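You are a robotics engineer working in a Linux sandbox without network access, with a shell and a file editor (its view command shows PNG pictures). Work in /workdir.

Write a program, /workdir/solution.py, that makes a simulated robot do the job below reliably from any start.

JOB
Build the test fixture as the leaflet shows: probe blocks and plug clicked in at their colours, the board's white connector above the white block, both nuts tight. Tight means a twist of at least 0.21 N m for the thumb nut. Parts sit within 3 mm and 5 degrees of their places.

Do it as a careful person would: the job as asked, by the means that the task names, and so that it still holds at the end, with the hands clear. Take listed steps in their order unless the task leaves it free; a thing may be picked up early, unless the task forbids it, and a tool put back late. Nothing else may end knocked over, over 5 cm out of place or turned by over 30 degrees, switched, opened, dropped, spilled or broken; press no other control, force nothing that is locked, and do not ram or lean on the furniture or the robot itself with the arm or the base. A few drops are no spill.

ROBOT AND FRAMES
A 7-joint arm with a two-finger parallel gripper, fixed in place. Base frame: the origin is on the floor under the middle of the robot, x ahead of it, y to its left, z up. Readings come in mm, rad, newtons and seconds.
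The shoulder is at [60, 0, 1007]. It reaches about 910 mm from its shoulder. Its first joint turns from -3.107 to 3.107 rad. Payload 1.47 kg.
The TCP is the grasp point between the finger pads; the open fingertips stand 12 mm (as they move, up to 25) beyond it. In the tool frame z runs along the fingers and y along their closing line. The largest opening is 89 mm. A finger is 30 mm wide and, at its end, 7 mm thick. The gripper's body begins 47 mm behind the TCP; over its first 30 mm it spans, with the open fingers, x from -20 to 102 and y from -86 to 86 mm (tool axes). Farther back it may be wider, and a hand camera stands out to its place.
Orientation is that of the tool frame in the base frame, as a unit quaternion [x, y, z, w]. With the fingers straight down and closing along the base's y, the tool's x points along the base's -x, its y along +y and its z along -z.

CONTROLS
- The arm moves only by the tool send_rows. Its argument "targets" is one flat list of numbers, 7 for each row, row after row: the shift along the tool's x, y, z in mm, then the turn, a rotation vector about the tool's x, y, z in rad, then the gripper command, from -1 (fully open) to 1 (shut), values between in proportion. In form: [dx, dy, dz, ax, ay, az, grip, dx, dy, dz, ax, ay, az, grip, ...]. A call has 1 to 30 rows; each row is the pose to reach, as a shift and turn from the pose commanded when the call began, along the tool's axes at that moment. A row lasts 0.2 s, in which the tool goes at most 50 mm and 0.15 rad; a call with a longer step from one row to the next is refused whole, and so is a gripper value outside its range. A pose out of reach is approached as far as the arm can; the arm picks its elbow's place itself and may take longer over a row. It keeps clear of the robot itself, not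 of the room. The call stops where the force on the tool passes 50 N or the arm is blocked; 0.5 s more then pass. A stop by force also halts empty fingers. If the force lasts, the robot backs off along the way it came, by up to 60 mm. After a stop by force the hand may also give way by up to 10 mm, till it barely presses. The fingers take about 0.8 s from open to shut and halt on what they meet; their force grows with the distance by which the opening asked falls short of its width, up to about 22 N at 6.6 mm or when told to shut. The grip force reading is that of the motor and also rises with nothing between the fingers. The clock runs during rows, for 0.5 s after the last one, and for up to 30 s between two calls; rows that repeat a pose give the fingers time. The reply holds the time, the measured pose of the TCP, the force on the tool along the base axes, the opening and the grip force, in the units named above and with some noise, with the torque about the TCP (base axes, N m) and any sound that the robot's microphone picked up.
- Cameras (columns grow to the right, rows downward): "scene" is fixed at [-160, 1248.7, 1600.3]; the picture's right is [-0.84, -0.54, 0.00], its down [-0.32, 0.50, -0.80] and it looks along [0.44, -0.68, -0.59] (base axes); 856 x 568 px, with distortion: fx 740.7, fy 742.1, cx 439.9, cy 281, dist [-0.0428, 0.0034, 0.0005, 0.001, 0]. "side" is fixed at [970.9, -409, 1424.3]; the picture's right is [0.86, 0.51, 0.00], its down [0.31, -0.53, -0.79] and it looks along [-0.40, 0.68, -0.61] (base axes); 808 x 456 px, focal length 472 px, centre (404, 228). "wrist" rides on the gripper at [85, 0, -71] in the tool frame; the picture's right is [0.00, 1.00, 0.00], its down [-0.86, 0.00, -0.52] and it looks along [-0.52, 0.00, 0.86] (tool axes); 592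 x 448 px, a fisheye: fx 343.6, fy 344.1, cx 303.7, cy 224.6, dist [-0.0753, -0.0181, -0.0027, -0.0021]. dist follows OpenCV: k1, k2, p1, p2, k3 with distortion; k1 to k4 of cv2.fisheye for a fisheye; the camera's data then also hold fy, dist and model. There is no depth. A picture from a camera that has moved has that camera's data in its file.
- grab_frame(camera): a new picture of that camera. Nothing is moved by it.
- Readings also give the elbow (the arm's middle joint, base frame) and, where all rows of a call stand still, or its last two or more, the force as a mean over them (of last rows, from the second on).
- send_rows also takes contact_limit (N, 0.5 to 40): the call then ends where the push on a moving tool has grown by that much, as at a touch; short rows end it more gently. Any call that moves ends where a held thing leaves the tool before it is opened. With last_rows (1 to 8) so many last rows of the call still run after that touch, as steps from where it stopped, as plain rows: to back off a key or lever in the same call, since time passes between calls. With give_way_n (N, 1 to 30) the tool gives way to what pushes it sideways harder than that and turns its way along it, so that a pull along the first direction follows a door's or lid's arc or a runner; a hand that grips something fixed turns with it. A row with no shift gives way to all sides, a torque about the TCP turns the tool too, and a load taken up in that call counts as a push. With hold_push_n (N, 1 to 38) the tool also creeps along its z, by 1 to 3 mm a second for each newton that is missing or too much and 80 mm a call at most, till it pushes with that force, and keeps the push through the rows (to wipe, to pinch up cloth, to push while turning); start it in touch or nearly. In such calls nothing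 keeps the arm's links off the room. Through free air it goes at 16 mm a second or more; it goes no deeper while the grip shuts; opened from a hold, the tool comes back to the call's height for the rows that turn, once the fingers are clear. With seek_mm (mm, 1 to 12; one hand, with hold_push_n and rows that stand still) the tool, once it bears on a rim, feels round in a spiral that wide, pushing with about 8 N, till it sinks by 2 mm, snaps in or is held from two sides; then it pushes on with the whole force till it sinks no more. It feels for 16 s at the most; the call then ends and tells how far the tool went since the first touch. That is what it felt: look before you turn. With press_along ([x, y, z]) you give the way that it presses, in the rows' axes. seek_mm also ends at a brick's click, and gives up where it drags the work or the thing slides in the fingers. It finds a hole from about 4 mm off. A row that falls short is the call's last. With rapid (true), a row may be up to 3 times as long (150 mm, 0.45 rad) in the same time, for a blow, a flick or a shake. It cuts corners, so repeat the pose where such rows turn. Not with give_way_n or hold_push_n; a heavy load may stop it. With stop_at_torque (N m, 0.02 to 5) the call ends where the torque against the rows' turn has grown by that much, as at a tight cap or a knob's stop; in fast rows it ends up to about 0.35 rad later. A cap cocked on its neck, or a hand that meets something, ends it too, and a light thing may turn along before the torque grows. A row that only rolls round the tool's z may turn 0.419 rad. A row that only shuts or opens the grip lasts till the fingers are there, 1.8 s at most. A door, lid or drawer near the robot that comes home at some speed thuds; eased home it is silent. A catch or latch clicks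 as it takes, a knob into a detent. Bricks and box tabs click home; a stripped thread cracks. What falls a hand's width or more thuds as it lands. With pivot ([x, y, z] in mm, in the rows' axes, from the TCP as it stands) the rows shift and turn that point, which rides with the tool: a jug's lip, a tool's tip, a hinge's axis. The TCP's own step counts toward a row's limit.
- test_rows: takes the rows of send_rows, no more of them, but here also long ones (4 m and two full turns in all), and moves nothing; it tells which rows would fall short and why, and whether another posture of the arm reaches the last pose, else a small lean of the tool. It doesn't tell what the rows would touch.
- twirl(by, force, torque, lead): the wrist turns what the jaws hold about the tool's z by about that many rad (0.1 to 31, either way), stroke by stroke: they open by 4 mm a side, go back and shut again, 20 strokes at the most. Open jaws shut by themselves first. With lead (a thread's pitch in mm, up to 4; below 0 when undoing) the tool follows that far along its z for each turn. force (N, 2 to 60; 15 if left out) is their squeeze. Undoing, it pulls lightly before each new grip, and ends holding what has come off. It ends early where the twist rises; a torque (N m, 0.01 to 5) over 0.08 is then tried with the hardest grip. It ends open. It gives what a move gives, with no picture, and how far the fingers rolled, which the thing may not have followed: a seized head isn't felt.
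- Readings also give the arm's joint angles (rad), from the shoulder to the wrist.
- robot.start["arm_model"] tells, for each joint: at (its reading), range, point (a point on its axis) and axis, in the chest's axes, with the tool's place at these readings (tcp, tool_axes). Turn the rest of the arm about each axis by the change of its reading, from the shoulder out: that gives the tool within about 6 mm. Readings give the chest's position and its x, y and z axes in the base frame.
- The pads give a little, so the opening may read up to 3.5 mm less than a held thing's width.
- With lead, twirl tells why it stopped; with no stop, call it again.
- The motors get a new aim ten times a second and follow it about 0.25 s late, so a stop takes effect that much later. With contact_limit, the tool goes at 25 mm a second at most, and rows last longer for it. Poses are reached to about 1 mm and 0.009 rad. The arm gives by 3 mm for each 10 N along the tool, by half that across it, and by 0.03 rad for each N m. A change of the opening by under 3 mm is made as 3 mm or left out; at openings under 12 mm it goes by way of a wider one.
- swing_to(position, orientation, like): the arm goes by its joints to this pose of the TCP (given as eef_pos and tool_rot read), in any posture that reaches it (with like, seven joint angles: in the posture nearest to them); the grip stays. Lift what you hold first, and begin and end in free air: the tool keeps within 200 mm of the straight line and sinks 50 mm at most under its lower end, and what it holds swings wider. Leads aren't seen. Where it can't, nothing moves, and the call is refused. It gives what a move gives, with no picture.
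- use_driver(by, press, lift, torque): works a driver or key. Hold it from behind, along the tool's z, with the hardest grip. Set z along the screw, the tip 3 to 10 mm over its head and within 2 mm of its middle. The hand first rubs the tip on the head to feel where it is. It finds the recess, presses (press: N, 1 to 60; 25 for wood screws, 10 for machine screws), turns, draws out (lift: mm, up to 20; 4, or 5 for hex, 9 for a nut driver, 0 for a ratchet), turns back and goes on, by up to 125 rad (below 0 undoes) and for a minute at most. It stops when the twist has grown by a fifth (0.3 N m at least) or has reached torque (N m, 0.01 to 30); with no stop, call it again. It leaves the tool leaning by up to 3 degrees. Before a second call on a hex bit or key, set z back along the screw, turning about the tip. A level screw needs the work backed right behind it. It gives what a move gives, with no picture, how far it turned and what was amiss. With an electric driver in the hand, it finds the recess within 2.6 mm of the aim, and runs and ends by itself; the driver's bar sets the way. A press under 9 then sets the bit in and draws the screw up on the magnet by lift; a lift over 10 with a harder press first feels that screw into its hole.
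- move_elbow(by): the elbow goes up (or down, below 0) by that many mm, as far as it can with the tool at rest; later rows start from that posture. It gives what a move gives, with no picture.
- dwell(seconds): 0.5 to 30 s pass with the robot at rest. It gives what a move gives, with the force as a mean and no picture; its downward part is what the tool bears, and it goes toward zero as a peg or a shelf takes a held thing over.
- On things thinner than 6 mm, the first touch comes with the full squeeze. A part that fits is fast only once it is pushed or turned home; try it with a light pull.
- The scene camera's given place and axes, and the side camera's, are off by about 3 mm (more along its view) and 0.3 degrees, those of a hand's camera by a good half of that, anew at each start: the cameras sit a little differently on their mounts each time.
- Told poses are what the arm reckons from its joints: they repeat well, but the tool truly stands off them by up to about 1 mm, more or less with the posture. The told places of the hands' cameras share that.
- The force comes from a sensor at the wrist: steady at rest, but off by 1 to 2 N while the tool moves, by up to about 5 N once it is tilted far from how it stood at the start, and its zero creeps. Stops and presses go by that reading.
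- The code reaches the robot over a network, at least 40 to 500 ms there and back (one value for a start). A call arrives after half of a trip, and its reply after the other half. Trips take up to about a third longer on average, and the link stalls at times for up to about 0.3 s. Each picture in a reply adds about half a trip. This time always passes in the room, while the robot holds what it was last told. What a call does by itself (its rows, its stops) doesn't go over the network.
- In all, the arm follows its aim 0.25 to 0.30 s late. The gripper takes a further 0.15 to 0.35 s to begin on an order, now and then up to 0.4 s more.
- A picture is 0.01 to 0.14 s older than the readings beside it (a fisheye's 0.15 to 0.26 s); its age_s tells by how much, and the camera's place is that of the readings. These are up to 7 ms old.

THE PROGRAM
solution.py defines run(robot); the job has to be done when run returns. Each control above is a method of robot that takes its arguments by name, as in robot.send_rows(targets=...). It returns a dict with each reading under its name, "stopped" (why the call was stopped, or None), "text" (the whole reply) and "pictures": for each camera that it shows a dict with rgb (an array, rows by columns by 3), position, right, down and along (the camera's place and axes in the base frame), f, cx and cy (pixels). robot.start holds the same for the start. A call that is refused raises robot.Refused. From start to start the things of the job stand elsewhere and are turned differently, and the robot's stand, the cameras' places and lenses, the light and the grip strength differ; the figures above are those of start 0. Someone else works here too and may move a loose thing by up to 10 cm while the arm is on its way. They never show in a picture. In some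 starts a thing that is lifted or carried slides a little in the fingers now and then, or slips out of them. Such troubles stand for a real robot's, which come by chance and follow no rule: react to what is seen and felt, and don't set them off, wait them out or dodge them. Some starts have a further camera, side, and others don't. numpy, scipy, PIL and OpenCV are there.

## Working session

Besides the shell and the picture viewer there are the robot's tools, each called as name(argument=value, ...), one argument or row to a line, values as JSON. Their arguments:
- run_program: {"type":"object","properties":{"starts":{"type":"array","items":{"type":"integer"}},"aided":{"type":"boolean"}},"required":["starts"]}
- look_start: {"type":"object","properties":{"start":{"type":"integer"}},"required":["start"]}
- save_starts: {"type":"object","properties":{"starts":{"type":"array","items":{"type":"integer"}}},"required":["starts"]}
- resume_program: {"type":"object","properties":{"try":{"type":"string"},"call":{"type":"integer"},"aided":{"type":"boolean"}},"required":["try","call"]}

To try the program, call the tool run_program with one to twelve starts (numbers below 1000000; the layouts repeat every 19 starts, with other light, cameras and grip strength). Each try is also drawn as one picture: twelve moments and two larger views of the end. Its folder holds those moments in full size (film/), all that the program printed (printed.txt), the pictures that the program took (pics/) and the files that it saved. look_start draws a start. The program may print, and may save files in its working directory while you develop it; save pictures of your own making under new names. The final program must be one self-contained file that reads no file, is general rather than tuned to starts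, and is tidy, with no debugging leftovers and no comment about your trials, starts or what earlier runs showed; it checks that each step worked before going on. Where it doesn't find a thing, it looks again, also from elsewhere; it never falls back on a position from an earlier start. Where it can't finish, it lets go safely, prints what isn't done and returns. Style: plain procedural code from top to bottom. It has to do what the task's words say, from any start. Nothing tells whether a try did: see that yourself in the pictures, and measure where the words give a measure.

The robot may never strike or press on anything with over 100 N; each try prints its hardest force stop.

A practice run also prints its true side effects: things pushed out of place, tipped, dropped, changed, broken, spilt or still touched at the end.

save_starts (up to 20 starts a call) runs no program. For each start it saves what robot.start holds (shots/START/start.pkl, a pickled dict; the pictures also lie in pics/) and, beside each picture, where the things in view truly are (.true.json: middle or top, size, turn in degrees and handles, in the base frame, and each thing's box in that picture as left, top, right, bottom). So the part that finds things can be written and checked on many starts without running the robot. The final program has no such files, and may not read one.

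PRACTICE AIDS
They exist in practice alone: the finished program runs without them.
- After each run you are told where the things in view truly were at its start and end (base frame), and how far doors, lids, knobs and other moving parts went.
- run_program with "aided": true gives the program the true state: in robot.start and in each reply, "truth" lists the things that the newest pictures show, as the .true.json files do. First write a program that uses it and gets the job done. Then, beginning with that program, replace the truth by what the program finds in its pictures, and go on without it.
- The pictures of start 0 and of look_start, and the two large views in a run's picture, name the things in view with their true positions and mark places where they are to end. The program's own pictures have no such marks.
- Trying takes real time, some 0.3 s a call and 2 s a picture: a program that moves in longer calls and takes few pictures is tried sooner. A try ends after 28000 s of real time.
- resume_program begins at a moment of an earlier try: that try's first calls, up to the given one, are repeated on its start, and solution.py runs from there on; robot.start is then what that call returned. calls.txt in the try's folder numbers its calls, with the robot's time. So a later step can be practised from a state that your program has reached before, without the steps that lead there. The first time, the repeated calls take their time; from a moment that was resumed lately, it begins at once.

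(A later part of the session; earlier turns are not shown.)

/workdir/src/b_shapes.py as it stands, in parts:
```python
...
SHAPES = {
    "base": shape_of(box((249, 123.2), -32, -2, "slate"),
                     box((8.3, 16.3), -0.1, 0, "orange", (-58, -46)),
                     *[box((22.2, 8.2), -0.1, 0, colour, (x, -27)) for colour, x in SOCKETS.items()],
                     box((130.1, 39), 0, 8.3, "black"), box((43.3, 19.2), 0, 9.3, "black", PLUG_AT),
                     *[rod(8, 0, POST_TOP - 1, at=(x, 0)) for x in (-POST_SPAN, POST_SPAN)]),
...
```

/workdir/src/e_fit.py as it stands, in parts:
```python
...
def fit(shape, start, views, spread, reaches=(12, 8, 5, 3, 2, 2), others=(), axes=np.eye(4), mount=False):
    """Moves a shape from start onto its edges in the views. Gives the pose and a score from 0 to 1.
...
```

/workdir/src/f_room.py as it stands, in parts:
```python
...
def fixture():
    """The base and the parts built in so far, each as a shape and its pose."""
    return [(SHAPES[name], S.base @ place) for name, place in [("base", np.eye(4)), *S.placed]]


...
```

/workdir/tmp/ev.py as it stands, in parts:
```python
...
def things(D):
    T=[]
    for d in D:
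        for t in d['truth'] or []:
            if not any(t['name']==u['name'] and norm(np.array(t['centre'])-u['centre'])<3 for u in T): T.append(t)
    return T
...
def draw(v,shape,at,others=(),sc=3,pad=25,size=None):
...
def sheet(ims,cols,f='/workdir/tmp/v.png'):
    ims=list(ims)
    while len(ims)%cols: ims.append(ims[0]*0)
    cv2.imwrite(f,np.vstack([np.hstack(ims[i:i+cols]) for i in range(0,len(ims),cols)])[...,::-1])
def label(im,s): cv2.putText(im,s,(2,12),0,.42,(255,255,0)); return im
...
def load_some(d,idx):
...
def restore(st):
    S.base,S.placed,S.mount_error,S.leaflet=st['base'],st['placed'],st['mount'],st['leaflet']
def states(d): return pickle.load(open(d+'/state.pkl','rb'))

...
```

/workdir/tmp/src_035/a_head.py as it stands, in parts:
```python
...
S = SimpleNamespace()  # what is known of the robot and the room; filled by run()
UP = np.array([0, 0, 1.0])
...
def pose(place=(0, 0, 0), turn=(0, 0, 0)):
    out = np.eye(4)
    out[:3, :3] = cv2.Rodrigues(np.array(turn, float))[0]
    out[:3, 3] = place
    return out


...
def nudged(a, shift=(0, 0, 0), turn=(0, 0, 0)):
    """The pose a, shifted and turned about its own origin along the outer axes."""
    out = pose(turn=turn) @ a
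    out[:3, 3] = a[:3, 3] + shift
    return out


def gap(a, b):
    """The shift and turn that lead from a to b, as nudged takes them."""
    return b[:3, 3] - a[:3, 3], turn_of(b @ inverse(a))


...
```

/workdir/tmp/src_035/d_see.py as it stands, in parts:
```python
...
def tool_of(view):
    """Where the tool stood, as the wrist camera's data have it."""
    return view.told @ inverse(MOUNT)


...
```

```bash
cd /workdir && cat tmp/ev.py; cat src/e_fit.py; cat src/c_arm.py
```

```text
import sys; sys.path.insert(0,'/workdir/tmp')
from harness import *
exec(source()); S.mount_error=np.eye(4); S.width=89
TN={'base':'fixture base','plug':'orange coding plug','brass spacer':'short brass spacer','carrier':'brown carrier plate','pin':'locating pin','board':'sample board','black spacer':'long black spacer','clear plate':'clear pressure plate','nut':'thumb nut',**{c+' block':c+' probe block' for c in SOCKETS}}
def views_of(D):
    for d in D:
        S.width=d['r'].get('width',89); S.tool=pose(d['r']['eef_pos'],Rotation.from_quat(d['r']['tool_rot']).as_rotvec()); d['v']=view_of(d['c'])
    return D
def things(D):
    T=[]
    for d in D:
        for t in d['truth'] or []:
            if not any(t['name']==u['name'] and norm(np.array(t['centre'])-u['centre'])<3 for u in T): T.append(t)
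    return T
def err(name,at,T):
    c=[t for t in T if t['name']==TN[name]]
    if not c: return None,np.array([999,0,0]),0,0
    t=min(c,key=lambda t:norm(np.array(t['centre'])-at[:3,3])); e=at[:3,3]-t['centre']+(33*UP if name=='base' else 0)
    per=360 if name in('base','board') else 180
    dy=0 if name in ROUND else (np.degrees(yaw_of(at))-t['yaw']+per/2)%per-per/2
    return t,e,dy,np.degrees(np.arccos(min(1,abs(at[2,2]))))-t['tilt']
def draw(v,shape,at,others=(),sc=3,pad=25,size=None):
    P,sl,off,w,ag=edges_in(v,shape,at,2,others); uv=project(v,P); al=project(v,carry(at,shape.points))
    lo=np.clip(al.min(0)-pad,0,[560,420]).astype(int); hi=np.clip(al.max(0)+pad,lo+10,v.image.shape[1::-1]).astype(int)
    if size: sc=min(size/(hi-lo))
    im=cv2.resize(v.image[lo[1]:hi[1],lo[0]:hi[0]].clip(0,255).astype(np.uint8),None,fx=sc,fy=sc,interpolation=cv2.INTER_CUBIC)
    for p,a,ww in zip(uv,ag,w):
        col=((255,255,0) if ww>.2 else (120,120,120)) if np.isnan(a) else (0,255,0) if a>.5 else (255,0,255)
        cv2.circle(im,tuple(((p-lo+.5)*sc).astype(int)),1,col,-1)
    if size:
        o=np.zeros((size,size,3),np.uint8); o[:im.shape[0],:im.shape[1]]=im[:size,:size]; return o
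    return im
def sheet(ims,cols,f='/workdir/tmp/v.png'):
    ims=list(ims)
    while len(ims)%cols: ims.append(ims[0]*0)
    cv2.imwrite(f,np.vstack([np.hstack(ims[i:i+cols]) for i in range(0,len(ims),cols)])[...,::-1])
def label(im,s): cv2.putText(im,s,(2,12),0,.42,(255,255,0)); return im
RUNS=[f'runs/009_start{k}' for k in(19,20,21,23,28,30)]+[f'runs/011_start{k}' for k in(22,24,26,27,29)]
def load_some(d,idx):
    import json
    meta=pickle.load(open(d+'/meta.pkl','rb'))
    fs=[f for f in sorted(glob.glob(d+'/pics/*.png'),key=lambda f:int(f.split('/')[-1].split('_')[0])) if not f.split('/')[-1].startswith('000')]
    fs=fs[len(fs)-len(meta):] if len(fs)>len(meta) else fs; out=[]
    for i in (idx if not callable(idx) else [k for k,m in enumerate(meta) if idx(k,m)]):
        c=json.load(open(fs[i][:-3]+'json'))
        for k in('position','right','down','along','dist'):
            if k in c: c[k]=np.array(c[k],float)
        c['rgb']=cv2.imread(fs[i])[...,::-1].copy(); out.append(dict(meta[i],c=c,file=fs[i],i=i))
    return views_of(out)
def restore(st):
    S.base,S.placed,S.mount_error,S.leaflet=st['base'],st['placed'],st['mount'],st['leaflet']
def states(d): return pickle.load(open(d+'/state.pkl','rb'))

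def raw(d,n,width=89):
    import json
    f=f'{d}/pics/{n:03d}_wrist.png'; c=json.load(open(f[:-3]+'json'))
    for k in('position','right','down','along','dist'): c[k]=np.array(c[k],float)
    c['rgb']=cv2.imread(f)[...,::-1].copy()
    T=np.eye(4); T[:3,:3]=Rotation.from_matrix(np.transpose([c['right'],c['down'],c['along']])).as_matrix(); T[:3,3]=c['position']
    S.tool=T@inverse(MOUNT); S.width=width
    return view_of(c)

# ---------------------------------------------------------------- fitting shapes to pictures

def hidden(points, eye_place, solid):
    """Which points the solid hides from an eye; all in the solid's frame."""
    depth = solid.offsets - 0.2 - points @ solid.normals.T
    rate = (eye_place - points) @ solid.normals.T + 1e-9
    enters = np.where(rate < 0, depth / rate, 0).max(1)
    leaves = np.where(rate > 0, depth / rate, 1).min(1)
    return np.maximum(enters, 0) < leaves


def edges_in(view, shape, at, reach, others):
    """Looks for the shape's visible edges within reach pixels of where the pose puts them.

    Gives the edge points, the pixels by which a shift of each moves its edge outward, the
    pixels by which the picture's edge lies farther out, a weight and whether the paint agrees."""
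    eye_place = eye(view)[:3, 3]
    local_eye = carry(inverse(at), eye_place)
    facing = [((local_eye - shape.points) * face).sum(1) > 0 for face in shape.faces]
    painted = np.array([bool(solid.paints) for solid in shape.solids])[shape.owner]
    rim = (facing[0] != facing[1]) & painted
    keep = rim | (reach < 3.5) & (facing[0] | facing[1]) & (shape.sharp | (facing[0] != facing[1]))
    places = carry(at, shape.points)
    keep &= sample(view.frame, project(view, places)[None])[0] > 0.9
    blockers = [(solid, at, k) for k, solid in enumerate(shape.solids)]
    blockers += [(solid, where, -1) for other, where in others for solid in other.solids]
    blockers += [(solid, tool_of(view), -1) for solid in view.hand] if view.on_hand else []
    for solid, where, k in blockers:
        through = k == 0 and np.array([other.hole for other in shape.solids])[shape.owner]
        test = np.flatnonzero(keep & (shape.owner != k) & ~np.asarray(through))
        if not solid.hole and solid.paints != ["clear"] and solid.high - solid.low > 0.5:
            back = inverse(where)
            keep[test] = ~hidden(carry(back, places[test]), carry(back, eye_place), solid)
    places, rim, owner = places[keep], rim[keep], shape.owner[keep]
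    if not len(places):
        return places, places, *np.zeros((3, 0))

    pixels = project(view, places)
    slopes = (project(view, places[:, None] + 0.1 * np.eye(3)) - pixels[:, None]) / 0.1
    along = np.einsum("nk,nkp->np", shape.ways[keep] @ at[:3, :3].T, slopes)
    out = np.einsum("nk,nkp->np", sum(shape.faces)[keep] @ at[:3, :3].T, slopes)
    stretch = norm(along) / norm(slopes[:, :, 0])
    along /= norm(along)[:, None] + 1e-9
    across = along[:, ::-1] * [1, -1]
    across *= np.where((across * out).sum(1) < 0, -1, 1)[:, None]
    steps = np.arange(-reach - 2.5, reach + 2.6, 0.5)
    lines = pixels[:, None] + steps[:, None] * across[:, None]
    colour = sum(sample(view.image, lines + side * along[:, None]) for side in (-1, 0, 1)) / 3
    contrast = norm(colour[:, 6:-4] - colour[:, 4:-6])
    change = np.zeros_like(contrast)
    for k, solid in enumerate(shape.solids):
        own = rim & (owner == k)
        for name in solid.paints if own.any() else ():
            paint = sample(paint_of(view, name), lines[own])
            inside = np.maximum(paint[:, :-10], paint[:, 2:-8])
            change[own] = np.maximum(change[own], inside - np.minimum(paint[:, 8:-2], paint[:, 10:]))
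    steps = steps[5:-5]
    peak = (contrast[:, 1:-1] >= contrast[:, :-2]) & (contrast[:, 1:-1] > contrast[:, 2:])
    merit = np.sqrt(contrast) * (0.1 + change) * np.exp(-0.5 * (steps / reach) ** 2)
    best = (merit[:, 1:-1] * peak).argmax(1) + 1
    before, top, after = (contrast[np.arange(len(best)), best + k] for k in (-1, 0, 1))
    offset = steps[best] + 0.25 * np.clip((before - after) / (before - 2 * top + after - 1e-6), -1, 1)
    change = change[np.arange(len(best)), best] * peak.any(1)
    weight = np.clip(top / 6 - 0.4, 0, 1) * peak.any(1) * np.minimum(stretch, 1)
    weight *= np.maximum(change, 0.4 if reach < 3.5 else 0.05)
    agrees = np.where(rim, np.clip(2 * change, 0, 1) * np.exp(-0.5 * (offset / 1.1) ** 2), np.nan)
    return places, np.einsum("np,nkp->nk", across, slopes), offset, weight, agrees


def fit(shape, start, views, spread, reaches=(12, 8, 5, 3, 2, 2), others=(), axes=np.eye(4), mount=False):
    """Moves a shape from start onto its edges in the views. Gives the pose and a score from 0 to 1.

    spread is how far it is expected to shift along and turn about the axes. With mount, the
    wrist camera's seat on the hand is fitted too."""
    at, turned = start, axes[:3, :3]
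    spread = np.r_[spread, MOUNT_SPREAD if mount else np.full(6, 1e-9)]
    for reach in reaches:
        rows, agrees = [], []
        for view in views:
            places, slopes, offset, weight, agree = edges_in(view, shape, at, reach, others)
            lens = eye(view)
            rows.append(np.c_[slopes @ turned, np.cross(places - at[:3, 3], slopes) @ turned,
                              -slopes @ lens[:3, :3], -np.cross(places - lens[:3, 3], slopes) @ lens[:3, :3],
                              offset, weight])
            agrees += list(agree[~np.isnan(agree)])
        rows = np.vstack(rows)
        jacobian, offset, weight = rows[:, :12] * spread, rows[:, 12], rows[:, 13]
        shift, turn = gap(start, at)
        moved = np.r_[shift @ turned, turn @ turned, S.mount_error[:3, 3], turn_of(S.mount_error)] / spread
        moved[6:] *= mount
        step, tolerance = np.zeros(12), 0.25 * reach
        for _ in range(4):
            trust = weight / (1 + ((offset - jacobian @ step) / tolerance) ** 2) / (2 * tolerance) ** 2
            step = np.linalg.solve(jacobian.T * trust @ jacobian + np.eye(12), jacobian.T @ (trust * offset) - moved)
        step *= spread
        at = nudged(at, turned @ step[:3], turned @ step[3:6])
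        if mount:
            S.mount_error = S.mount_error @ pose(step[6:9], step[9:])
    return at, np.sum(agrees) / max(len(agrees), 20)


def flat_grid(middle, half, step):
    ticks = np.arange(-half, half + step / 2, step)
    return np.stack(np.meshgrid(np.float32(middle[0] + ticks), np.float32(middle[1] + ticks), copy=False), -1)


def from_above(views, paint, grid, height):
    """A map of where the paint shows at this height, mostly from the steepest views."""
    total, weights = np.zeros((2, *grid.shape[:2]), np.float32)
    for view in views:
        lens = eye(view)[:3, 3]
        rows, columns = (np.flatnonzero(np.abs(ticks - at) < 1.1 * (lens[2] - height))
                         for ticks, at in ((grid[:, 0, 1], lens[1]), (grid[0, :, 0], lens[0])))
        if len(rows) and len(columns):
            window = np.ix_(rows, columns)
            places = np.dstack([grid[window], np.full(grid[window].shape[:2], height)])
            pixels = project(view, places)
            weight = sample(view.open, pixels) * ((lens[2] - height) / norm(places - lens)) ** 12
            total[window] += weight * sample(paint_of(view, paint), pixels)
            weights[window] += weight
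    return total / (weights + 1e-3)


def stencil(outline, step):
    """A filter that answers to paint inside an outline and none just outside."""
    size = int(np.abs(outline).max() / step) + 6
    inside = np.zeros((2 * size + 1, 2 * size + 1), np.uint8)
    cv2.fillConvexPoly(inside, cv2.convexHull(np.int32(16 * (outline / step + size))), 1, shift=4)
    border = (cv2.distanceTransform(1 - inside, cv2.DIST_L2, 3) < 5) - inside
    return np.float32(inside / inside.sum() - border / border.sum())


def looks(name, at):
    """The shape that a part shows at this pose."""
    return LYING_PIN if name == "pin" and abs(at[2, 2]) < 0.7 else SHAPES[name]


def guesses(name, views, middle, half, floor, rests):
    """Poses on a floor at which a part's paint shows in about its outline, each with a merit."""
    step = 4.0 if name in PLATES or name == "base" else 2.0
    grid, found = flat_grid(middle, half, step), []
    for rest in rests:
        lying = pose(turn=rest)
        shape = looks(name, lying)
        lying[2, 3] = floor - carry(lying, shape.points)[:, 2].min()
        outline = carry(lying, (shape.solids[0] if abs(lying[2, 2]) > 0.5 else shape).points)
        count = 1 if name in ROUND and rest == STANDING else 12 if np.ptp(outline[:, 0]) < 100 else 30
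        for paint in shape.solids[0].paints:
            plan = from_above(views, paint, grid, np.percentile(outline[:, 2], 70))
            best, yaws = np.zeros((2, *plan.shape), np.float32)
            for yaw in np.arange(count) * np.pi / count:
                answer = cv2.filter2D(plan, -1, stencil(carry(pose(turn=yaw * UP), outline)[:, :2], step))
                yaws[answer > best] = yaw
                best = np.maximum(best, answer)
            for row, column in np.argwhere((best > 0.2) & (best == cv2.dilate(best, np.ones((11, 11))))):
                found.append((best[row, column], pose((*grid[row, column], 0), yaws[row, column] * UP) @ lying))
    return found


def best_views(views, place, count):
    """The views that show a place from nearest."""
    showing = [view for view in views if sample(view.open, project(view, [[place]]))[0, 0] > 0.5]
    return sorted(showing, key=lambda view: norm(eye(view)[:3, 3] - place))[:count]


def transformer_shows(board, views):
    """Whether the views show yellow in the middle of a board, as they do when it is the right way up."""
    middle = carry(board, list(product(range(-10, 11, 2), range(-8, 9, 2), [-11])))
    return any(sample(paint_of(view, "yellow"), project(view, middle)[None]).mean() > 0.15 for view in views)


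def mat_round(pin, views):
    """The share of the mat in what shows beyond the ends and the sides of a lying pin."""
    ways = np.array([pin[:3, 2], np.cross(pin[:3, 2], UP)])
    points = pin[:3, 3] + np.vstack([step * ways for step in (-23, -20, -17, 17, 20, 23)])
    return np.mean([sample(paint_of(view, "mat"), project(view, points)[None]).mean() for view in views])


def find(name, views, guessed, loose=False, others=()):
    """Where a part may be, as (pose, score), the likeliest first. A loose one need not lie level."""
    found = []
    spread, reaches = (20, 20, 4, 0.004, 0.004, 0.3), (8, 5, 3, 2, 2)
    if loose or name in PLATES:
        spread = (20, 20, 12, 0.15, 0.15, 0.3)
    if loose or name in PLATES or name == "base":
        reaches = (20, 14, 10, 6, 4, 3, 2, 2)
    for _, guess in sorted(guessed, key=lambda guess: -guess[0])[:24 if loose else 10]:
        showing = best_views(views, guess[:3, 3], 3)
        for half_turn in (0, np.pi) if name in ("base", "board") else (0,):
            if showing:
                start = guess @ pose(turn=half_turn * UP)
                at, score = fit(looks(name, start), start, showing, spread, reaches, others)
                if name != "board" or transformer_shows(at, showing) == (at[2, 2] > 0):
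                    faint = looks(name, start) is LYING_PIN  # what tells then is that it lies alone
                    found.append((at, score + (0.8 * mat_round(at, showing) - 0.6 if faint else 0)))
    found.sort(key=lambda hit: -hit[1])
    return [hit for k, hit in enumerate(found)
            if all(norm(gap(hit[0], other[0])[0][:2]) > 16 for other in found[:k])]


def other_side(name):
    """The half turn that puts a part's body back onto itself upside down."""
    body = SHAPES[name].solids[0]
    return pose((0, 0, body.low + body.high), OVERTURNED)


def right_way_up(name, part, views):
    """Of a part's pose and the one with its body turned over, the one that suits the views and the room."""
    if name not in TELLTALES:
        return part @ pose(turn=OVERTURNED) if part[2, 2] < 0 and name != "board" else part
    *ranges, paint = TELLTALES[name]
    body, points = SHAPES[name].solids[0], np.array(list(product(*ranges)), float)

    def merit(at):
        shown = [sample(paint_of(view, paint) * (1 - covered(view, [body], at, 1)),
                        project(view, carry(at, points))[None]).mean() for view in views]
        return np.mean(shown) - np.mean(heights_over(S.solid, carry(at, points)) < -3) + 0.05 * at[2, 2]
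    return max(part, part @ other_side(name), key=merit)


def refit(name, part, views):
    """A loose part's pose, fitted to more views. One that about rests on the table is put right on it."""
    nearest_up = part[:3, np.abs(part[2, :3]).argmax()]
    tilt = np.cross(nearest_up * np.sign(nearest_up[2]), UP)
    level = nudged(part, turn=tilt) if norm(tilt) < 0.12 and name not in PLATES else part
    foot = carry(level, SHAPES[name].points)[:, 2].min() - TABLE
    start, play = (raised(level, -foot), 0.2) if foot < 4 else (part, 2)
    upright = name not in PLATES and np.abs(start[2, :3]).max() > 0.9999
    turn = 0.002 if upright else 0.02
    return fit(looks(name, start), start, views, (3, 3, play, turn, turn, 0.05), (4, 3, 2, 2), fixture())[0]

# ---------------------------------------------------------------- the arm

def chain(joints):
    """The tool's pose and the Jacobian (shifts in units of 300 mm) at these joint angles."""
    arm = S.arm
    moved = np.eye(4)
    points, axes = [], []
    for point, axis, angle in zip(arm.points, arm.axes, joints - arm.at):
        points.append(carry(moved, point))
        axes.append(moved[:3, :3] @ axis)
        link = pose(turn=axis * angle)
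        link[:3, 3] = point - link[:3, :3] @ point
        moved = moved @ link
    tool = moved @ arm.tool
    return tool, np.vstack([np.cross(axes, tool[:3, 3] - points).T / 300, np.transpose(axes)])


def bearing(place):
    return np.arctan2(place[1] - S.shoulder[1], place[0] - S.shoulder[0])


def distance_out(place):
    return norm(place[:2] - S.shoulder[:2])


def around(angle, out, height):
    return np.r_[S.shoulder[:2] + out * np.array([np.cos(angle), np.sin(angle)]), height]


def polar(tool):
    """A tool pose as bearing, distance out, height, tilt (two values) and spin."""
    heading = bearing(tool[:3, 3])
    local = pose(turn=-heading * UP) @ tool
    tilt = np.cross(-UP, local[:3, 2])
    tilt *= np.arccos(np.clip(-local[2, 2], -1, 1)) / max(norm(tilt), 1e-9)
    return np.r_[heading, distance_out(tool[:3, 3]), tool[2, 3], tilt[:2], yaw_of(pose(turn=-tilt) @ local)]


def from_polar(heading, out, height, tilt_x, tilt_y, spin):
    return pose(around(heading, out, height), heading * UP) @ pose(turn=(tilt_x, tilt_y, 0)) @ hand_down(0, spin)


def posture(goal):
    """Joint angles with the elbow up that reach goal well within their ranges, or None."""
    low, high = S.arm.range[:, 0] + JOINT_MARGIN, S.arm.range[:, 1] - JOINT_MARGIN
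    low[3] = ELBOW_LIMIT
    heading, *_, spin = polar(goal)
    joints = np.clip([heading, 0.5, 0, 1.6, 0, 1.0, -spin], low, high)
    free = np.array([1, 1, 0, 1, 1, 1, 1.0])
    for _ in range(25):
        tool, jacobian = chain(joints)
        shift, turn = gap(tool, goal)
        error = np.r_[shift / 300, turn]
        if norm(error) < 2e-3:
            return joints if abs(joints[6]) <= high[6] + 0.01 else None
        jacobian = jacobian * free
        step = jacobian.T @ np.linalg.solve(jacobian @ jacobian.T + 1e-4 * np.eye(6), error)
        joints = joints + step * min(1, 0.5 / np.abs(step).max())
        if norm(error) < 0.2 and abs(joints[6]) > high[6]:
            free[2], free[6] = 1, 0  # the last joint is at its end: swing the elbow instead
        joints = np.where([1] * 6 + [1 - free[6]], np.clip(joints, low, high), joints)
    return None


def at_ease(goal):
    """Whether the arm reaches goal without being nearly at full stretch."""
    joints = posture(goal)
    return joints is not None and joints[3] > ELBOW_BENT


def note(reply):
    """Keeps a reply's readings. Returns why the call stopped, or None."""
    S.tool = pose(reply["eef_pos"], Rotation.from_quat(reply["tool_rot"]).as_rotvec())
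    S.width = reply["width"]
    S.joints = np.array(reply["joint angles"], float)
    S.heard += str(reply.get("heard", ""))
    return reply.get("stopped")


def send(aims, **options):
    """Runs one row for each pose. Returns why the call stopped, or None."""
    back = inverse(S.aim)
    targets = [float(v) for aim in aims for v in (*(back @ aim)[:3, 3], *turn_of(back @ aim), S.grip)]
    stopped = note(S.robot.send_rows(targets=targets, **options))
    begin, way = S.aim, aims[-1][:3, 3] - S.aim[:3, 3]
    S.aim = aims[-1]
    if stopped and "row's line" in stopped and norm(way) > 0.1:
        share = way @ (S.tool[:3, 3] - begin[:3, 3]) / (way @ way)
        S.aim = nudged(begin, share * way, share * gap(begin, S.aim)[1])
    elif stopped or "hold_push_n" in options:
        S.aim = S.tool
    shift, turn = gap(S.aim, S.tool)
    if norm(shift) > 10 or norm(turn) > 0.05:
        S.aim = S.tool
        stopped = stopped or "fell short"
    if S.held and ("left the tool" in (stopped or "") or S.width < S.held.width - 4):
        name, S.held = S.held.name, None
        S.leads[name].insert(0, np.r_[S.tool[:2, 3], TABLE])
        raise Trouble(f"the {name} slipped out of the fingers")
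    return stopped


def follow(aims, **options):
    for first in range(0, len(aims), 30):
        stopped = send(aims[first:first + 30], **options)
        if stopped:
            return stopped
    return None


def line_to(goal, step):
    shift, turn = gap(S.aim, goal)
    count = int(max(1, np.ceil(norm(shift) / step), np.ceil(norm(turn) / 0.13)))
    return [nudged(S.aim, shift * k / count, turn * k / count) for k in range(1, count + 1)]


def move(goal, step=35.0):
    """Goes straight to goal through free air."""
    stopped = follow(line_to(goal, step))
    if stopped == "fell short":
        stopped = follow(line_to(goal, step))
    if stopped:
        raise Trouble(f"the arm stopped: {stopped}")


def ease(goal):
    """Goes straight to goal close by things, and stops at a touch."""
    stopped = follow(line_to(goal, 10), contact_limit=12)
    if stopped and norm(gap(S.tool, goal)[0]) > 3:
        raise Trouble(f"the hand was held up: {stopped}")


def feel(goal, limit, step=2.5):
    """Goes slowly toward goal till it touches with that force. Returns the height still to go."""
    follow(line_to(goal, step), contact_limit=limit)
    return S.tool[2, 3] - goal[2, 3]


def press(force, rows=5, **options):
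    """Pushes straight down with that force."""
    down = [float(v) for v in -UP @ S.aim[:3, :3]]
    return send([S.aim] * rows, hold_push_n=force, press_along=down, **options)


def settle(goal, within=0.4):
    """Brings the measured pose close to goal, in free air."""
    for _ in range(4):
        shift, turn = gap(S.tool, goal)
        if norm(shift) < within and norm(turn) < 0.012 * within:
            break
        follow(line_to(nudged(S.aim, 0.8 * shift, 0.6 * turn), 20))
    S.aim = goal if norm(gap(S.tool, goal)[0]) < 3 else S.tool


def set_opening(width, wait=True):
    S.grip = float(np.clip(1 - 2 * width / FULL_OPENING, -1, 1))
    if wait:
        send([S.aim])


def swing(goal):
    """Goes by the joints to the usual posture at goal, where the arm can."""
    joints = posture(goal)
    if joints is not None:
        with suppress(S.robot.Refused):
            note(S.robot.swing_to(position=goal[:3, 3].tolist(), like=joints.tolist(),
                                  orientation=Rotation.from_matrix(goal[:3, :3]).as_quat().tolist()))
            S.aim = S.tool


def raise_elbow():
    """Brings the elbow back up, where the arm reaches farthest. Rows can't bend it from past full stretch."""
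    if S.joints[3] < ELBOW_STRAIGHT + 0.05:
        swing(from_polar(*polar(S.tool) + (0, -35, 10, 0, 0, 0)))
    if abs(S.joints[2]) > 0.35 and abs(S.joints[6]) < 2.7:
        with suppress(S.robot.Refused):
            note(S.robot.move_elbow(by=250))


def wake(robot):
    start, model = robot.start, robot.start["arm_model"]
    chest = np.array(start["chest position"], float)
    tool = pose(chest + model["tcp"], Rotation.from_matrix(np.transpose(model["tool_axes"])).as_rotvec())
    axes = np.array(model["axis"], float)
    S.arm = SimpleNamespace(at=np.array(model["at"]), range=np.array(model["range"]), tool=tool,
                            points=chest + model["point"], axes=axes / norm(axes)[:, None])
    S.robot, S.shoulder, S.heard, S.held = robot, S.arm.points[0], "", None
    note(start)
    S.aim, S.grip = S.tool, -1.0
```

```bash
cd /workdir && cat > tmp/t60.py <<'E'
exec(open('/workdir/tmp/ev.py').read())
d='runs/036_start195'
ST=states(d)
ims=[]
for st in ST:
    if st['what']=='inhand' and st['held']['name']=='board' and st['call']<450:
        restore(st); v=load_some(d,[st['pic']])[0]['v']
        tool=tool_of(v); part=tool@st['before']; closing=tool[:3,1]; axes=pose(turn=np.arctan2(-closing[0],closing[1])*UP)
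        shape=SHAPES['board']; others=fixture()
        a,u=fit(shape, part, [v], (0.7, 0.2, 0.7, 0.005, 0.01, 0.005), (5, 3, 2, 2), others, axes)
        print(st['call'],'unmoved',u,gap(part,a))
        for drop,pitch in [(2,0),(5,0),(10,0),(3,.2),(3,-.2)]:
            b,s=fit(shape, nudged(part, -drop * UP, pitch * closing), [v], (5, 0.2, 5, 0.01, 0.15, 0.005), (20, 14, 8, 5, 3, 2, 2), others, axes)
            print('   ',drop,pitch,round(s,2),*gap(part,b))
        ims.append(draw(v,shape,a,others,size=600))
        b,s=fit(shape, nudged(part, -4.3 * UP), [v], (0.7, 0.2, 0.7, 0.005, 0.01, 0.005), (5, 3, 2, 2), others, axes); print(' at 4.3',s,gap(part,b))
        ims.append(draw(v,shape,b,others,size=600))
sheet(ims,2)
E
python tmp/t60.py
```

```text
429 unmoved 0.378315298942882 (array([-0.01,  0.  ,  0.01]), array([ 0., -0., -0.]))
    2 0 0.41 [ 0.38 -0.04  0.72] [-0.    0.01  0.  ]
    5 0 0.4 [ 0.37 -0.05  0.68] [-0.    0.01  0.  ]
    10 0 0.4 [ 0.23 -0.05  0.4 ] [-0.  0.  0.]
    3 0.2 0.4 [ 0.32 -0.06  0.53] [-0.   -0.01  0.  ]
    3 -0.2 0.41 [ 0.39 -0.02  0.75] [-0.    0.01  0.  ]
 at 4.3 0.10244372967549024 (array([-0.25,  0.06, -4.17]), array([-0.,  0., -0.]))
441 unmoved 0.3197838469179642 (array([ 0.1 ,  0.18, -1.87]), array([ 0., -0., -0.]))
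    2 0 0.43 [ 0.03 -0.02 -4.09] [-0.    0.02  0.  ]
    5 0 0.42 [ 0.01 -0.01 -4.13] [-0.    0.02  0.  ]
    10 0 0.42 [-0.01 -0.01 -4.16] [-0.    0.02 -0.  ]
    3 0.2 0.42 [ 0.01 -0.01 -4.13] [-0.    0.02  0.  ]
    3 -0.2 0.43 [ 0.06  0.   -4.06] [-0.    0.02  0.  ]
 at 4.3 0.40882531655823456 (array([-0.  , -0.03, -4.14]), array([-0.  ,  0.01,  0.  ]))
```

View /workdir/tmp/v.png

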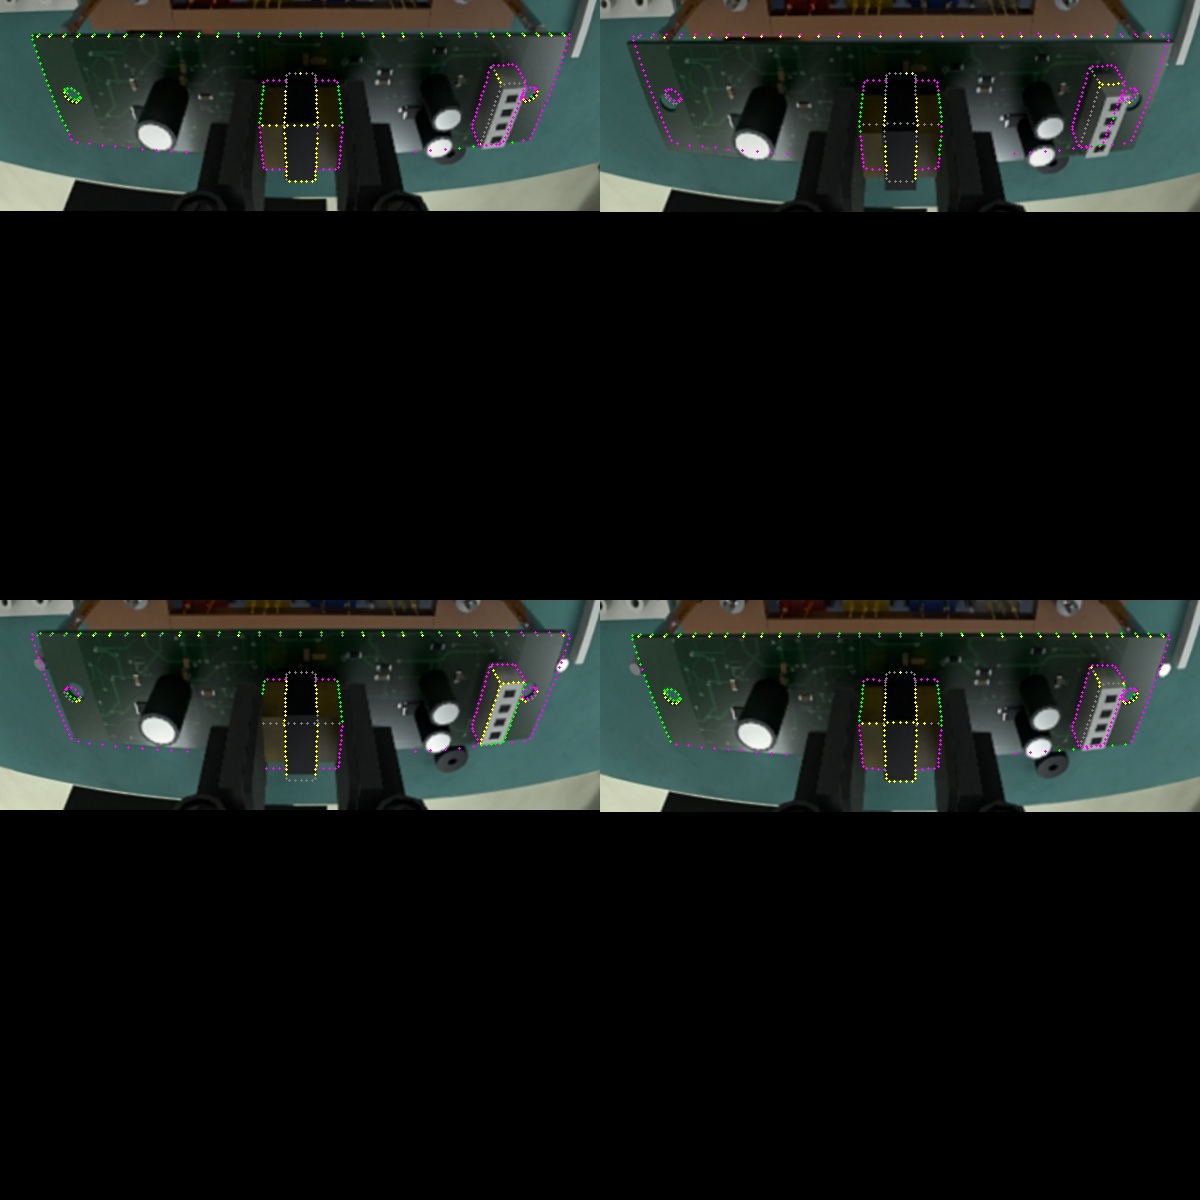

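```bash
cd /workdir && cat > tmp/t61.py <<'E'
exec(open('/workdir/tmp/ev.py').read())
d='runs/036_start195'
ST=states(d)
st=[s for s in ST if s['what']=='base'][1]; restore(st)
D=load_some(d,lambda k,m:st['pic']-5<k<=st['pic'])
V=[x['v'] for x in D]
print([ (t['centre'],t['tilt']) for t in things(D) if 'pin' in t['name']])
ims=[]
for n,p in S.placed[-2:]:
    g=S.base@p
    at,s=fit(SHAPES[n], g, V, (1, 1, 2, 0.02, 0.02, 0.02), (8, 5, 3, 2, 2), fixture()); print(s,gap(g,at))
    at2,s=fit(SHAPES[n], g, V, (2, 2, 4, 0.2, 0.2, 0.02), (8, 5, 3, 2, 2), fixture()); print(s,gap(g,at2))
    ims+=[draw(v,SHAPES[n],at,fixture(),size=260) for v in V]
sheet(ims,5)
E
python tmp/t61.py
```

```text
[([506.0, -13.0, 809.0], 26), ([506.0, -177.0, 810.0], 27)]
0.37512219379809625 (array([-0.05,  1.44, -1.64]), array([-0., -0., -0.]))
0.38426334691170283 (array([-0.25,  1.83, -1.47]), array([ 0.03, -0.01,  0.  ]))
0.35922751234946027 (array([-0.07,  0.33, -0.41]), array([-0.,  0., -0.]))
0.45292596705778565 (array([ 0.24,  2.67, -0.89]), array([-0.1 ,  0.03, -0.  ]))
```

View /workdir/tmp/v.png

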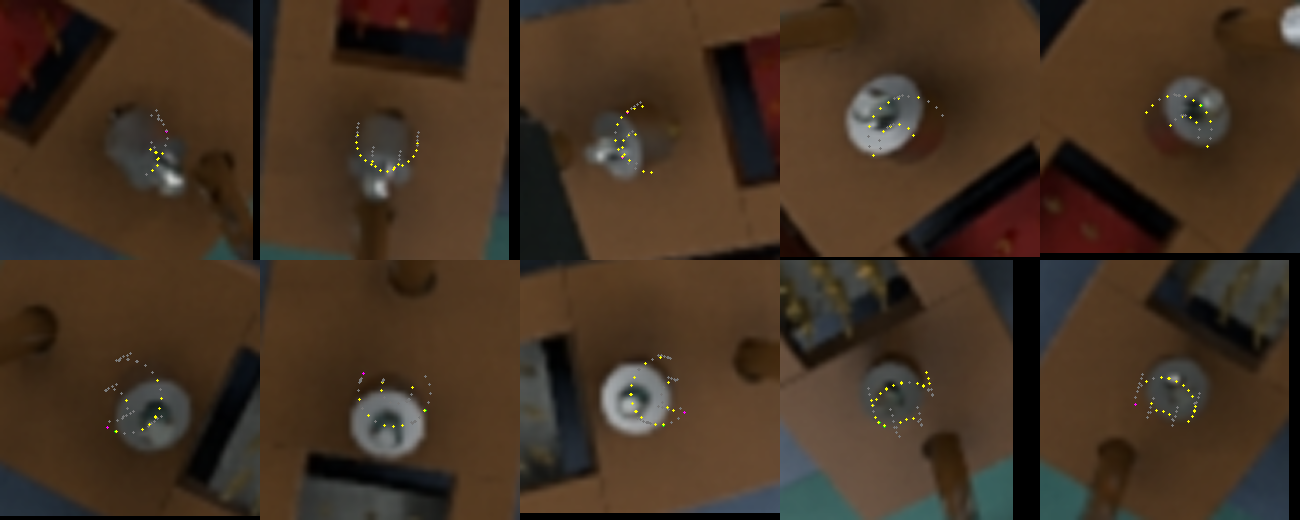

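```bash
cd /workdir && cat > tmp/t62.py <<'E'
exec(open('/workdir/tmp/ev.py').read())
ims=[];sc=[]
for d in sorted(glob.glob('runs/03[56]_*')):
    for st in states(d):
        if st['what']=='seen' and st['name']=='pin':
            restore(st); v=load_some(d,[st['pic']])[0]['v']; g=st['goal']
            at,s=fit(SHAPES['pin'], g, [v], (1, 1, 2, 0.02, 0.02, 0.02), (8, 5, 3, 2, 2), fixture())
            ims.append((s,label(draw(v,SHAPES['pin'],at,fixture(),size=160),f'{d[-3:]} {s:.2f}')))
ims.sort(key=lambda x:x[0])
sheet([i for _,i in ims][:40],8)
E
python tmp/t62.py; grep -n "def paint_of" -A75 src/d_see.py
```

```text
81:def paint_of(view, name):
82-    """How well each pixel matches the paint of this name, from 0 to 1."""
83-    if name not in view.paints:
84-        hue, depth, bright = np.float32(view.colour)
85-        match = np.zeros_like(hue)
86-        for (middle, spread), depths, brights in PAINTS[name]:
87-            inside = np.minimum.reduce([
88-                (spread - np.abs((hue - middle + 180) % 360 - 180)) / 10,
89-                (depth - depths[0]) / 0.08, (depths[1] - depth) / 0.08,
90-                (bright - brights[0]) / 0.2, (brights[1] - bright) / 0.2])
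91-            match = np.maximum(match, np.clip(inside + 0.5, 0, 1))
92-        view.paints[name] = np.uint8(255 * match)
93-    return view.paints[name] * np.float32(1 / 255)
94-
```

View /workdir/tmp/v.png

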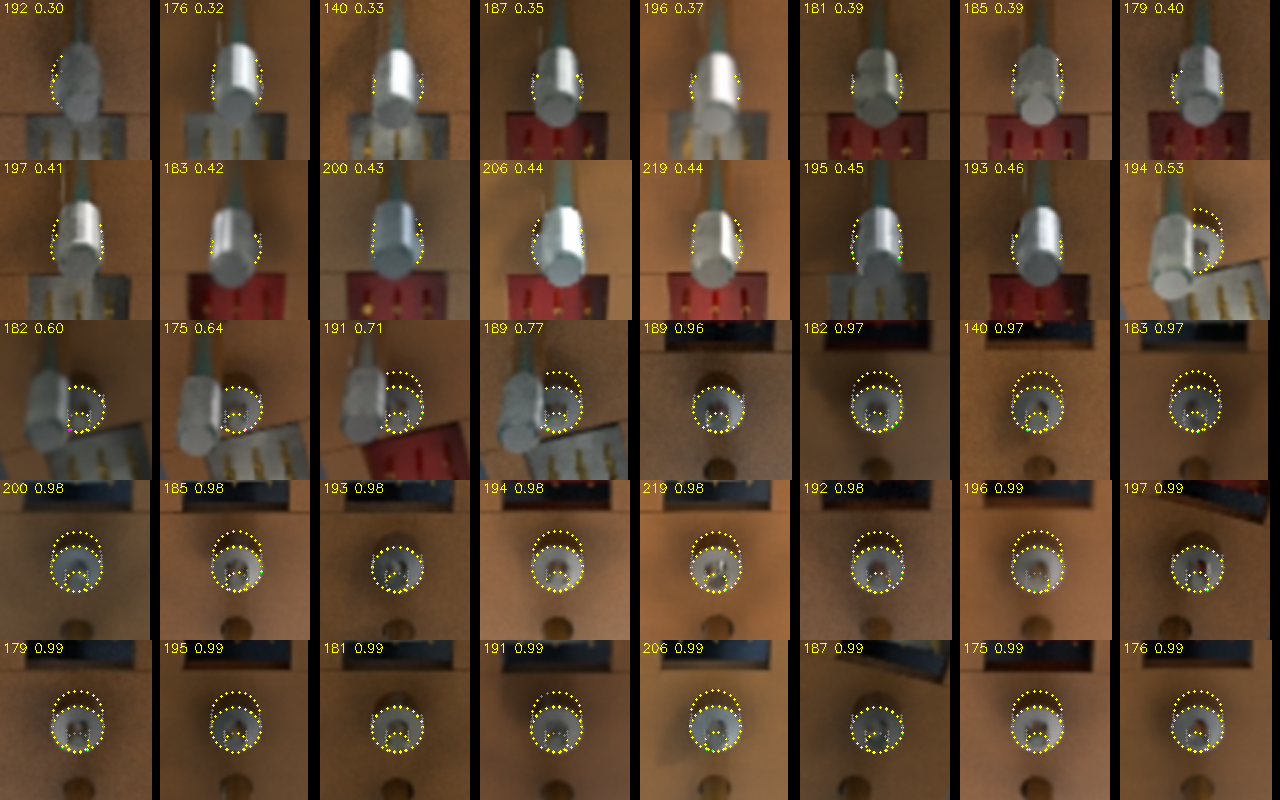

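```bash
cd /workdir && cat src/g_grasp.py; cat src/a_head.py src/b_const.py | head -120
```

```text
# ---------------------------------------------------------------- choosing a grasp

@lru_cache(None)
def grasps_of(name):
    """Ways to hold a part, the firmest first: a cost, the tool's pose in the part's frame, the width."""
    grasps = []
    leans = np.radians([*np.arange(-90, 31, 7.5), *([] if name in PLATES else [-135, -120, -105, 90, 105, 120])])
    for turn, width, half, low, high, extra in GRIPS[name]:
        face = np.stack(np.meshgrid(np.linspace(-half, half, int(half) + 1), [0],
                                    np.linspace(low, high, int(high - low) + 2)), -1).reshape(-1, 3)
        offsets = range(-90, 91, 10) if half > 50 else range(-12, 13, 4)
        places = list(product(leans, offsets))
        if name in ROUND:  # on a lying part, these bring the fingertips just short of the table
            places += [(lean, np.sign(lean) * (15 * abs(np.cos(lean)) + 1.3 - width / 2)) for lean in leans]
            length = round(np.ptp(SHAPES[name].points[:, 2]))
            by_its_ends = hand_down((1.5 - width / 2) * UP, 0) @ pose((0, 0, -fingertip(length)))
            grasps.append((7, pose(turn=ON_SIDE) @ by_its_ends, length))
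        for (lean, offset), depth in product(places, np.arange(high - 20, high + 6, 1.5)):
            tool = hand_down((offset, 0, depth), 0, lean) @ pose((0, 0, -fingertip(width)))
            on_pad = carry(inverse(tool), face)
            inside = np.minimum(15 - np.abs(on_pad[:, 0]), fingertip(width) - on_pad[:, 2])
            touch = (inside > 0.5) & (on_pad[:, 2] > fingertip(width) - 22)
            on_board = name == "board" and half < 50 and depth - 15 * abs(np.sin(lean)) < low - 2
            if touch.any() and inside[touch].max() > 2.5 and not on_board:
                span = norm(np.ptp(face[touch], axis=0))
                cost = (extra + 2 * abs(lean) + 12 / inside[touch].max() + 6 / (span + 1)
                        + abs(on_pad[touch, 0].mean()) / 10 + (face[touch, 0].mean() / (span + 5)) ** 2
                        + abs(offset) / 60 + abs(depth - high + 12) / 40)
                grasps.append((cost, pose(turn=turn * UP) @ tool, width))
    return sorted(grasps, key=lambda grasp: grasp[0])


@lru_cache(None)
def end_grasps_of(name):
    """Ways to hold an overturned plate near one end, where it can swivel between the fingers. None is firm."""
    end = SHAPES[name].points[:, 0].max()
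    return [(cost / 10, other_side(name) @ grasp, width) for cost, grasp, width in grasps_of(name)
            if 10 < end - abs(carry(grasp, (0, 0, fingertip(width)))[0]) < 35]


def overturned(name, at):
    return name in PLATES and at[2, 2] < 0


def turns_about(name):
    """The turns about its own axis that leave a part as it is."""
    count = 24 if name in ROUND else 1 if name == "board" else 2
    return [pose(turn=2 * np.pi * k / count * UP) for k in range(count)]


def arm_cost(tool, rise):
    """How awkward it is for the arm to be at this pose and to rise from it."""
    joints = posture(tool)
    if joints is None or posture(raised(tool, rise)) is None:
        return np.inf
    return 0.05 * abs(joints[6]) + 0.5 * ((abs(joints[6]) > 2.75) + abs(joints[2]) + int(joints[3] < ELBOW_BENT))


def cheapest(options, rise):
    """Of (cost, tool pose, opening), the one that costs least with the arm's trouble added."""
    best = (np.inf, None, None)
    bounds = [cost + 0.05 * abs(polar(tool)[5]) for cost, tool, _ in options]
    for k in np.argsort(bounds)[:8]:
        cost, tool, opening = options[k]
        if bounds[k] < best[0]:
            best = min(best, (cost + arm_cost(tool, rise), tool, opening), key=lambda option: option[0])
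    return best


def possible(tool):
    return tool[2, 2] < -0.3 and distance_out(carry(tool, (0, 0, -WRIST_BACK))) < WRIST_REACH


def ways_to_take(name, part, grasp, width, clutter, near, avoid):
    """The tool poses that have this grasp on a part, each with a cost and an opening.

    near is the clutter with a margin."""
    either_end = name not in TELLTALES and name not in PLATES and abs(part[2, 2]) < 0.5
    ends = [part, part @ pose(turn=OVERTURNED)] if either_end else [part]
    ways = []
    for tool in filter(possible, [end @ turn @ grasp for end in ends for turn in turns_about(name)]):
        cost = 2 * (1 + tool[2, 2]) + 2 * sum(norm(gap(tool, other)[1]) < 0.4 for other in avoid)
        for spare, extra in ((16, 0), (8, 0.4)):
            points = carry(tool, hand_points(width, width + spare))
            if clearance(S.solid, points) > 0.9:
                snag, tight = max(0, 0.5 - clearance(clutter, points)), clearance(near, points) < 0
                ways.append((cost + extra + 0.8 * tight + min(snag, 1) + snag / 2, tool, width + spare))
                if not snag and not tight:
                    break
    return ways


def ways_to_set(goals, grasp, width, heights):
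    """The tool poses that hold a part at one of the goals with this grasp and have room to let go."""
    return [(0, tool, width + RELEASE) for tool in filter(possible, [goal @ grasp for goal in goals])
            if clearance(heights, carry(tool, hand_points(width, width + RELEASE))) > 1.2]


def choose_grasp(name, part, clutter, goals, heights, avoid, best):
    """How to take a part from among clutter and set it down at one of the goals among heights.

    None where no way costs less than best. Grasps near the tool poses in avoid have failed and cost more."""
    plan, near = None, cv2.dilate(clutter, np.ones((3, 3), np.uint8))
    for cost, grasp, width in end_grasps_of(name) if overturned(name, part) else grasps_of(name):
        if cost > best:
            break
        sets = ways_to_set(goals, grasp, width, heights)
        takes = ways_to_take(name, part, grasp, width, clutter, near, avoid) if sets else []
        takes = [way for way in takes if cost + way[0] < best]
        take_cost, take, opening = cheapest(takes, 70)
        set_cost, tool, _ = cheapest(sets, 125) if cost + take_cost < best else (np.inf, None, None)
        if cost + take_cost + set_cost < best:
            best = cost + take_cost + set_cost
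            plan = SimpleNamespace(take=take, opening=opening, width=width, held=inverse(grasp),
                                   goal=tool @ inverse(grasp), cost=best)
    return plan


def resting(name, at):
    """The pose at, raised or lowered till the part rests on the table."""
    return raised(at, TABLE - carry(at, SHAPES[name].points)[:, 2].min())


def stopovers(name, part, spot, heights):
    """Poses at a free spot from which a part is easier to take, in kinds, each kind with a cost.

    The first kind has the part upright, or a plate on end, to be laid flat. The second prepares for that."""
    points = SHAPES[name].points
    upright = [resting(name, pose(spot, yaw * UP)) for yaw in np.arange(24) * np.pi / 12]
    upright = [at for at in upright if clearance(heights, carry(at, points)) > -4] or upright
    if overturned(name, part):
        shift = points[:, 0].max() * (1 - np.cos(STEEP))
        on_end = [at @ pose((end * shift, 0, 0), (0, end * STEEP, 0)) for at in upright for end in (-1, 1)]
        return (on_end, 0), ([at @ other_side(name) for at in upright], 9)
    yaws = bearing(spot) + np.arange(-2, 2.1, 0.5)
    slanting = [hand_down(spot + 25 * UP, yaw, -1.05) for yaw in yaws]
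    roomy = [clearance(heights, carry(tool, hand_points(14, 50))) > -3 and arm_cost(tool, 70) < 1 for tool in slanting]
    lying = [pose(spot, (yaw + np.pi) * UP) @ pose(turn=ON_END) @ pose(turn=k * np.pi / 2 * UP)
             for yaw in (yaws[roomy] if any(roomy) else yaws) for k in range(4) if name not in PLATES]
    return (upright, 2.5), (lying, 5.5)


def plan_move(name, part, clutter, goal, avoid, stages):
    """How to take a part to goal, or None, and the stage: 0, or the kind of stopover that it goes to first."""
    plan = choose_grasp(name, part, clutter, [goal @ turn for turn in turns_about(name)], S.solid, avoid, 14)
    best, stage = plan.cost if plan else 20, 0
    if stages and best > 7:
        spot = free_spot()
        heights = np.maximum(S.solid, map_clutter(best_views(S.survey, spot, 6), name, pose(spot)))
        for k, (goals, extra) in enumerate(stopovers(name, part, spot, heights)[:stages], 1):
            goals = [resting(name, at) for at in goals]
            detour = choose_grasp(name, part, clutter, goals, heights, avoid, best - extra)
            if detour:
                plan, best, stage = detour, detour.cost + extra, k
    return plan, stage
"""Builds the test fixture of the leaflet, part by part, guided by the wrist camera.

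Lengths are mm, angles rad. A pose is a 4 x 4 matrix in the robot's base frame, unless it is
named as one in the tool's or the fixture's frame.
"""
from contextlib import suppress
from functools import lru_cache
from itertools import product
from types import SimpleNamespace

import cv2
import numpy as np
from scipy.spatial.transform import Rotation

S = SimpleNamespace()  # what is known of the robot and the room; filled by run()
UP = np.array([0, 0, 1.0])


class Trouble(Exception):
    """A step did not go as it should, and may be tried again."""


class Stuck(Exception):
    """The job can't be carried on."""


# ---------------------------------------------------------------- poses

def pose(place=(0, 0, 0), turn=(0, 0, 0)):
    out = np.eye(4)
    out[:3, :3] = cv2.Rodrigues(np.array(turn, float))[0]
    out[:3, 3] = place
    return out


def inverse(a):
    out = np.eye(4)
    out[:3, :3] = a[:3, :3].T
    out[:3, 3] = -a[:3, :3].T @ a[:3, 3]
    return out


def carry(a, points):
    return np.asarray(points, float) @ a[:3, :3].T + a[:3, 3]


def turn_of(a):
    return Rotation.from_matrix(a[:3, :3]).as_rotvec()


def nudged(a, shift=(0, 0, 0), turn=(0, 0, 0)):
    """The pose a, shifted and turned about its own origin along the outer axes."""
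    out = pose(turn=turn) @ a
    out[:3, 3] = a[:3, 3] + shift
    return out


def gap(a, b):
    """The shift and turn that lead from a to b, as nudged takes them."""
    return b[:3, 3] - a[:3, 3], turn_of(b @ inverse(a))


def raised(a, by):
    return nudged(a, (0, 0, by))


def yaw_of(a):
    return np.arctan2(a[1, 0], a[0, 0])


def norm(v):
    return np.linalg.norm(v, axis=-1)


def hand_down(place, yaw, lean=0.0):
    """A tool pose with the fingers down and the camera's side toward yaw.

    A positive lean swings the fingertips away from the camera's side, which lowers the camera."""
    return pose(place, yaw * UP) @ pose(turn=(np.pi, 0, 0)) @ pose(turn=(0, -lean, 0))

# ---------------------------------------------------------------- the robot and the bench

TABLE = 740.0
FULL_OPENING = 89.0
JOINT_MARGIN = np.array([0.1, 0.1, 0.1, 0.03, 0.1, 0.1, 0.15])
ELBOW_STRAIGHT, ELBOW_LIMIT, ELBOW_BENT = 0.4, 0.55, 0.72  # the fourth joint at, near and well off full stretch
MOUNT = np.array([[0, -0.8557, -0.5175, 85], [1, 0, 0, 0], [0, -0.5175, 0.8557, -71], [0, 0, 0, 1]])
MOUNT_SPREAD = (2, 2, 2, 0.004, 0.004, 0.004)
IMAGE_CIRCLE = 300
WRIST_BACK, WRIST_REACH = 260, 730  # the wrist's place behind the TCP, and how far out it gets
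EASY_BEARING = 1.5  # farther round, the arm has to dodge its own stand
CELL, MAP_CELLS = 2.0, 550
CLUTTER = 45  # no loose thing stands higher than this
HOLDER_HEIGHT = 12  # of the white rack and strip
HEADROOM = 18
LOOK_HEIGHT, SURVEY_HEIGHT = 280, 410
STEEP = 1.13  # the slope at which a plate that is being turned over is stood on its end
RELEASE = 10  # by how much the fingers open to let go

# A paint is a list of: hue (middle and spread, degrees), range of saturation, range of brightness.
MAT_REDNESS = 0.46  # how much redder than the mat a neutral grey is
ANY = (0, 999)
PAINTS = {
    "mat": [((180, 16), (0.3, 0.75), (-0.85, 0.45))],
    "clear": [((158, 24), (0.1, 0.3), (0.08, 9))],
    "slate": [((128, 22), (0.16, 0.44), (-1.0, 9))],
    "blue": [((125, 26), (0.45, 9), (-9, 9))],
    "red": [((-3, 17), (0.35, 9), (-9, 9))],
    "orange": [((-44, 22), (0.45, 9), (-9, 9))],
    "brown": [((-44, 19), (0.16, 0.75), (-9, 9))],
    "yellow": [((-83, 19), (0.45, 9), (-9, 9))],
    "brass": [((-95, 42), (0.22, 1.5), (-9, 9))],
    "green": [((-145, 22), (0.22, 9), (-9, 0))],
    "white": [(ANY, (-1, 0.2), (-0.45, 9))],
    "bright": [(ANY, (-1, 0.15), (0.2, 9))],
    "grey": [(ANY, (-1, 0.26), (-0.6, 9))],
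    "steel": [(ANY, (-1, 0.26), (-0.6, 0.25))],
    "dull": [(ANY, (-1, 0.22), (-0.6, -0.1))],
    "black": [(ANY, (-1, 0.9), (-9, -0.85)), (ANY, (-1, 0.18), (-9, 0.1))],
}
```

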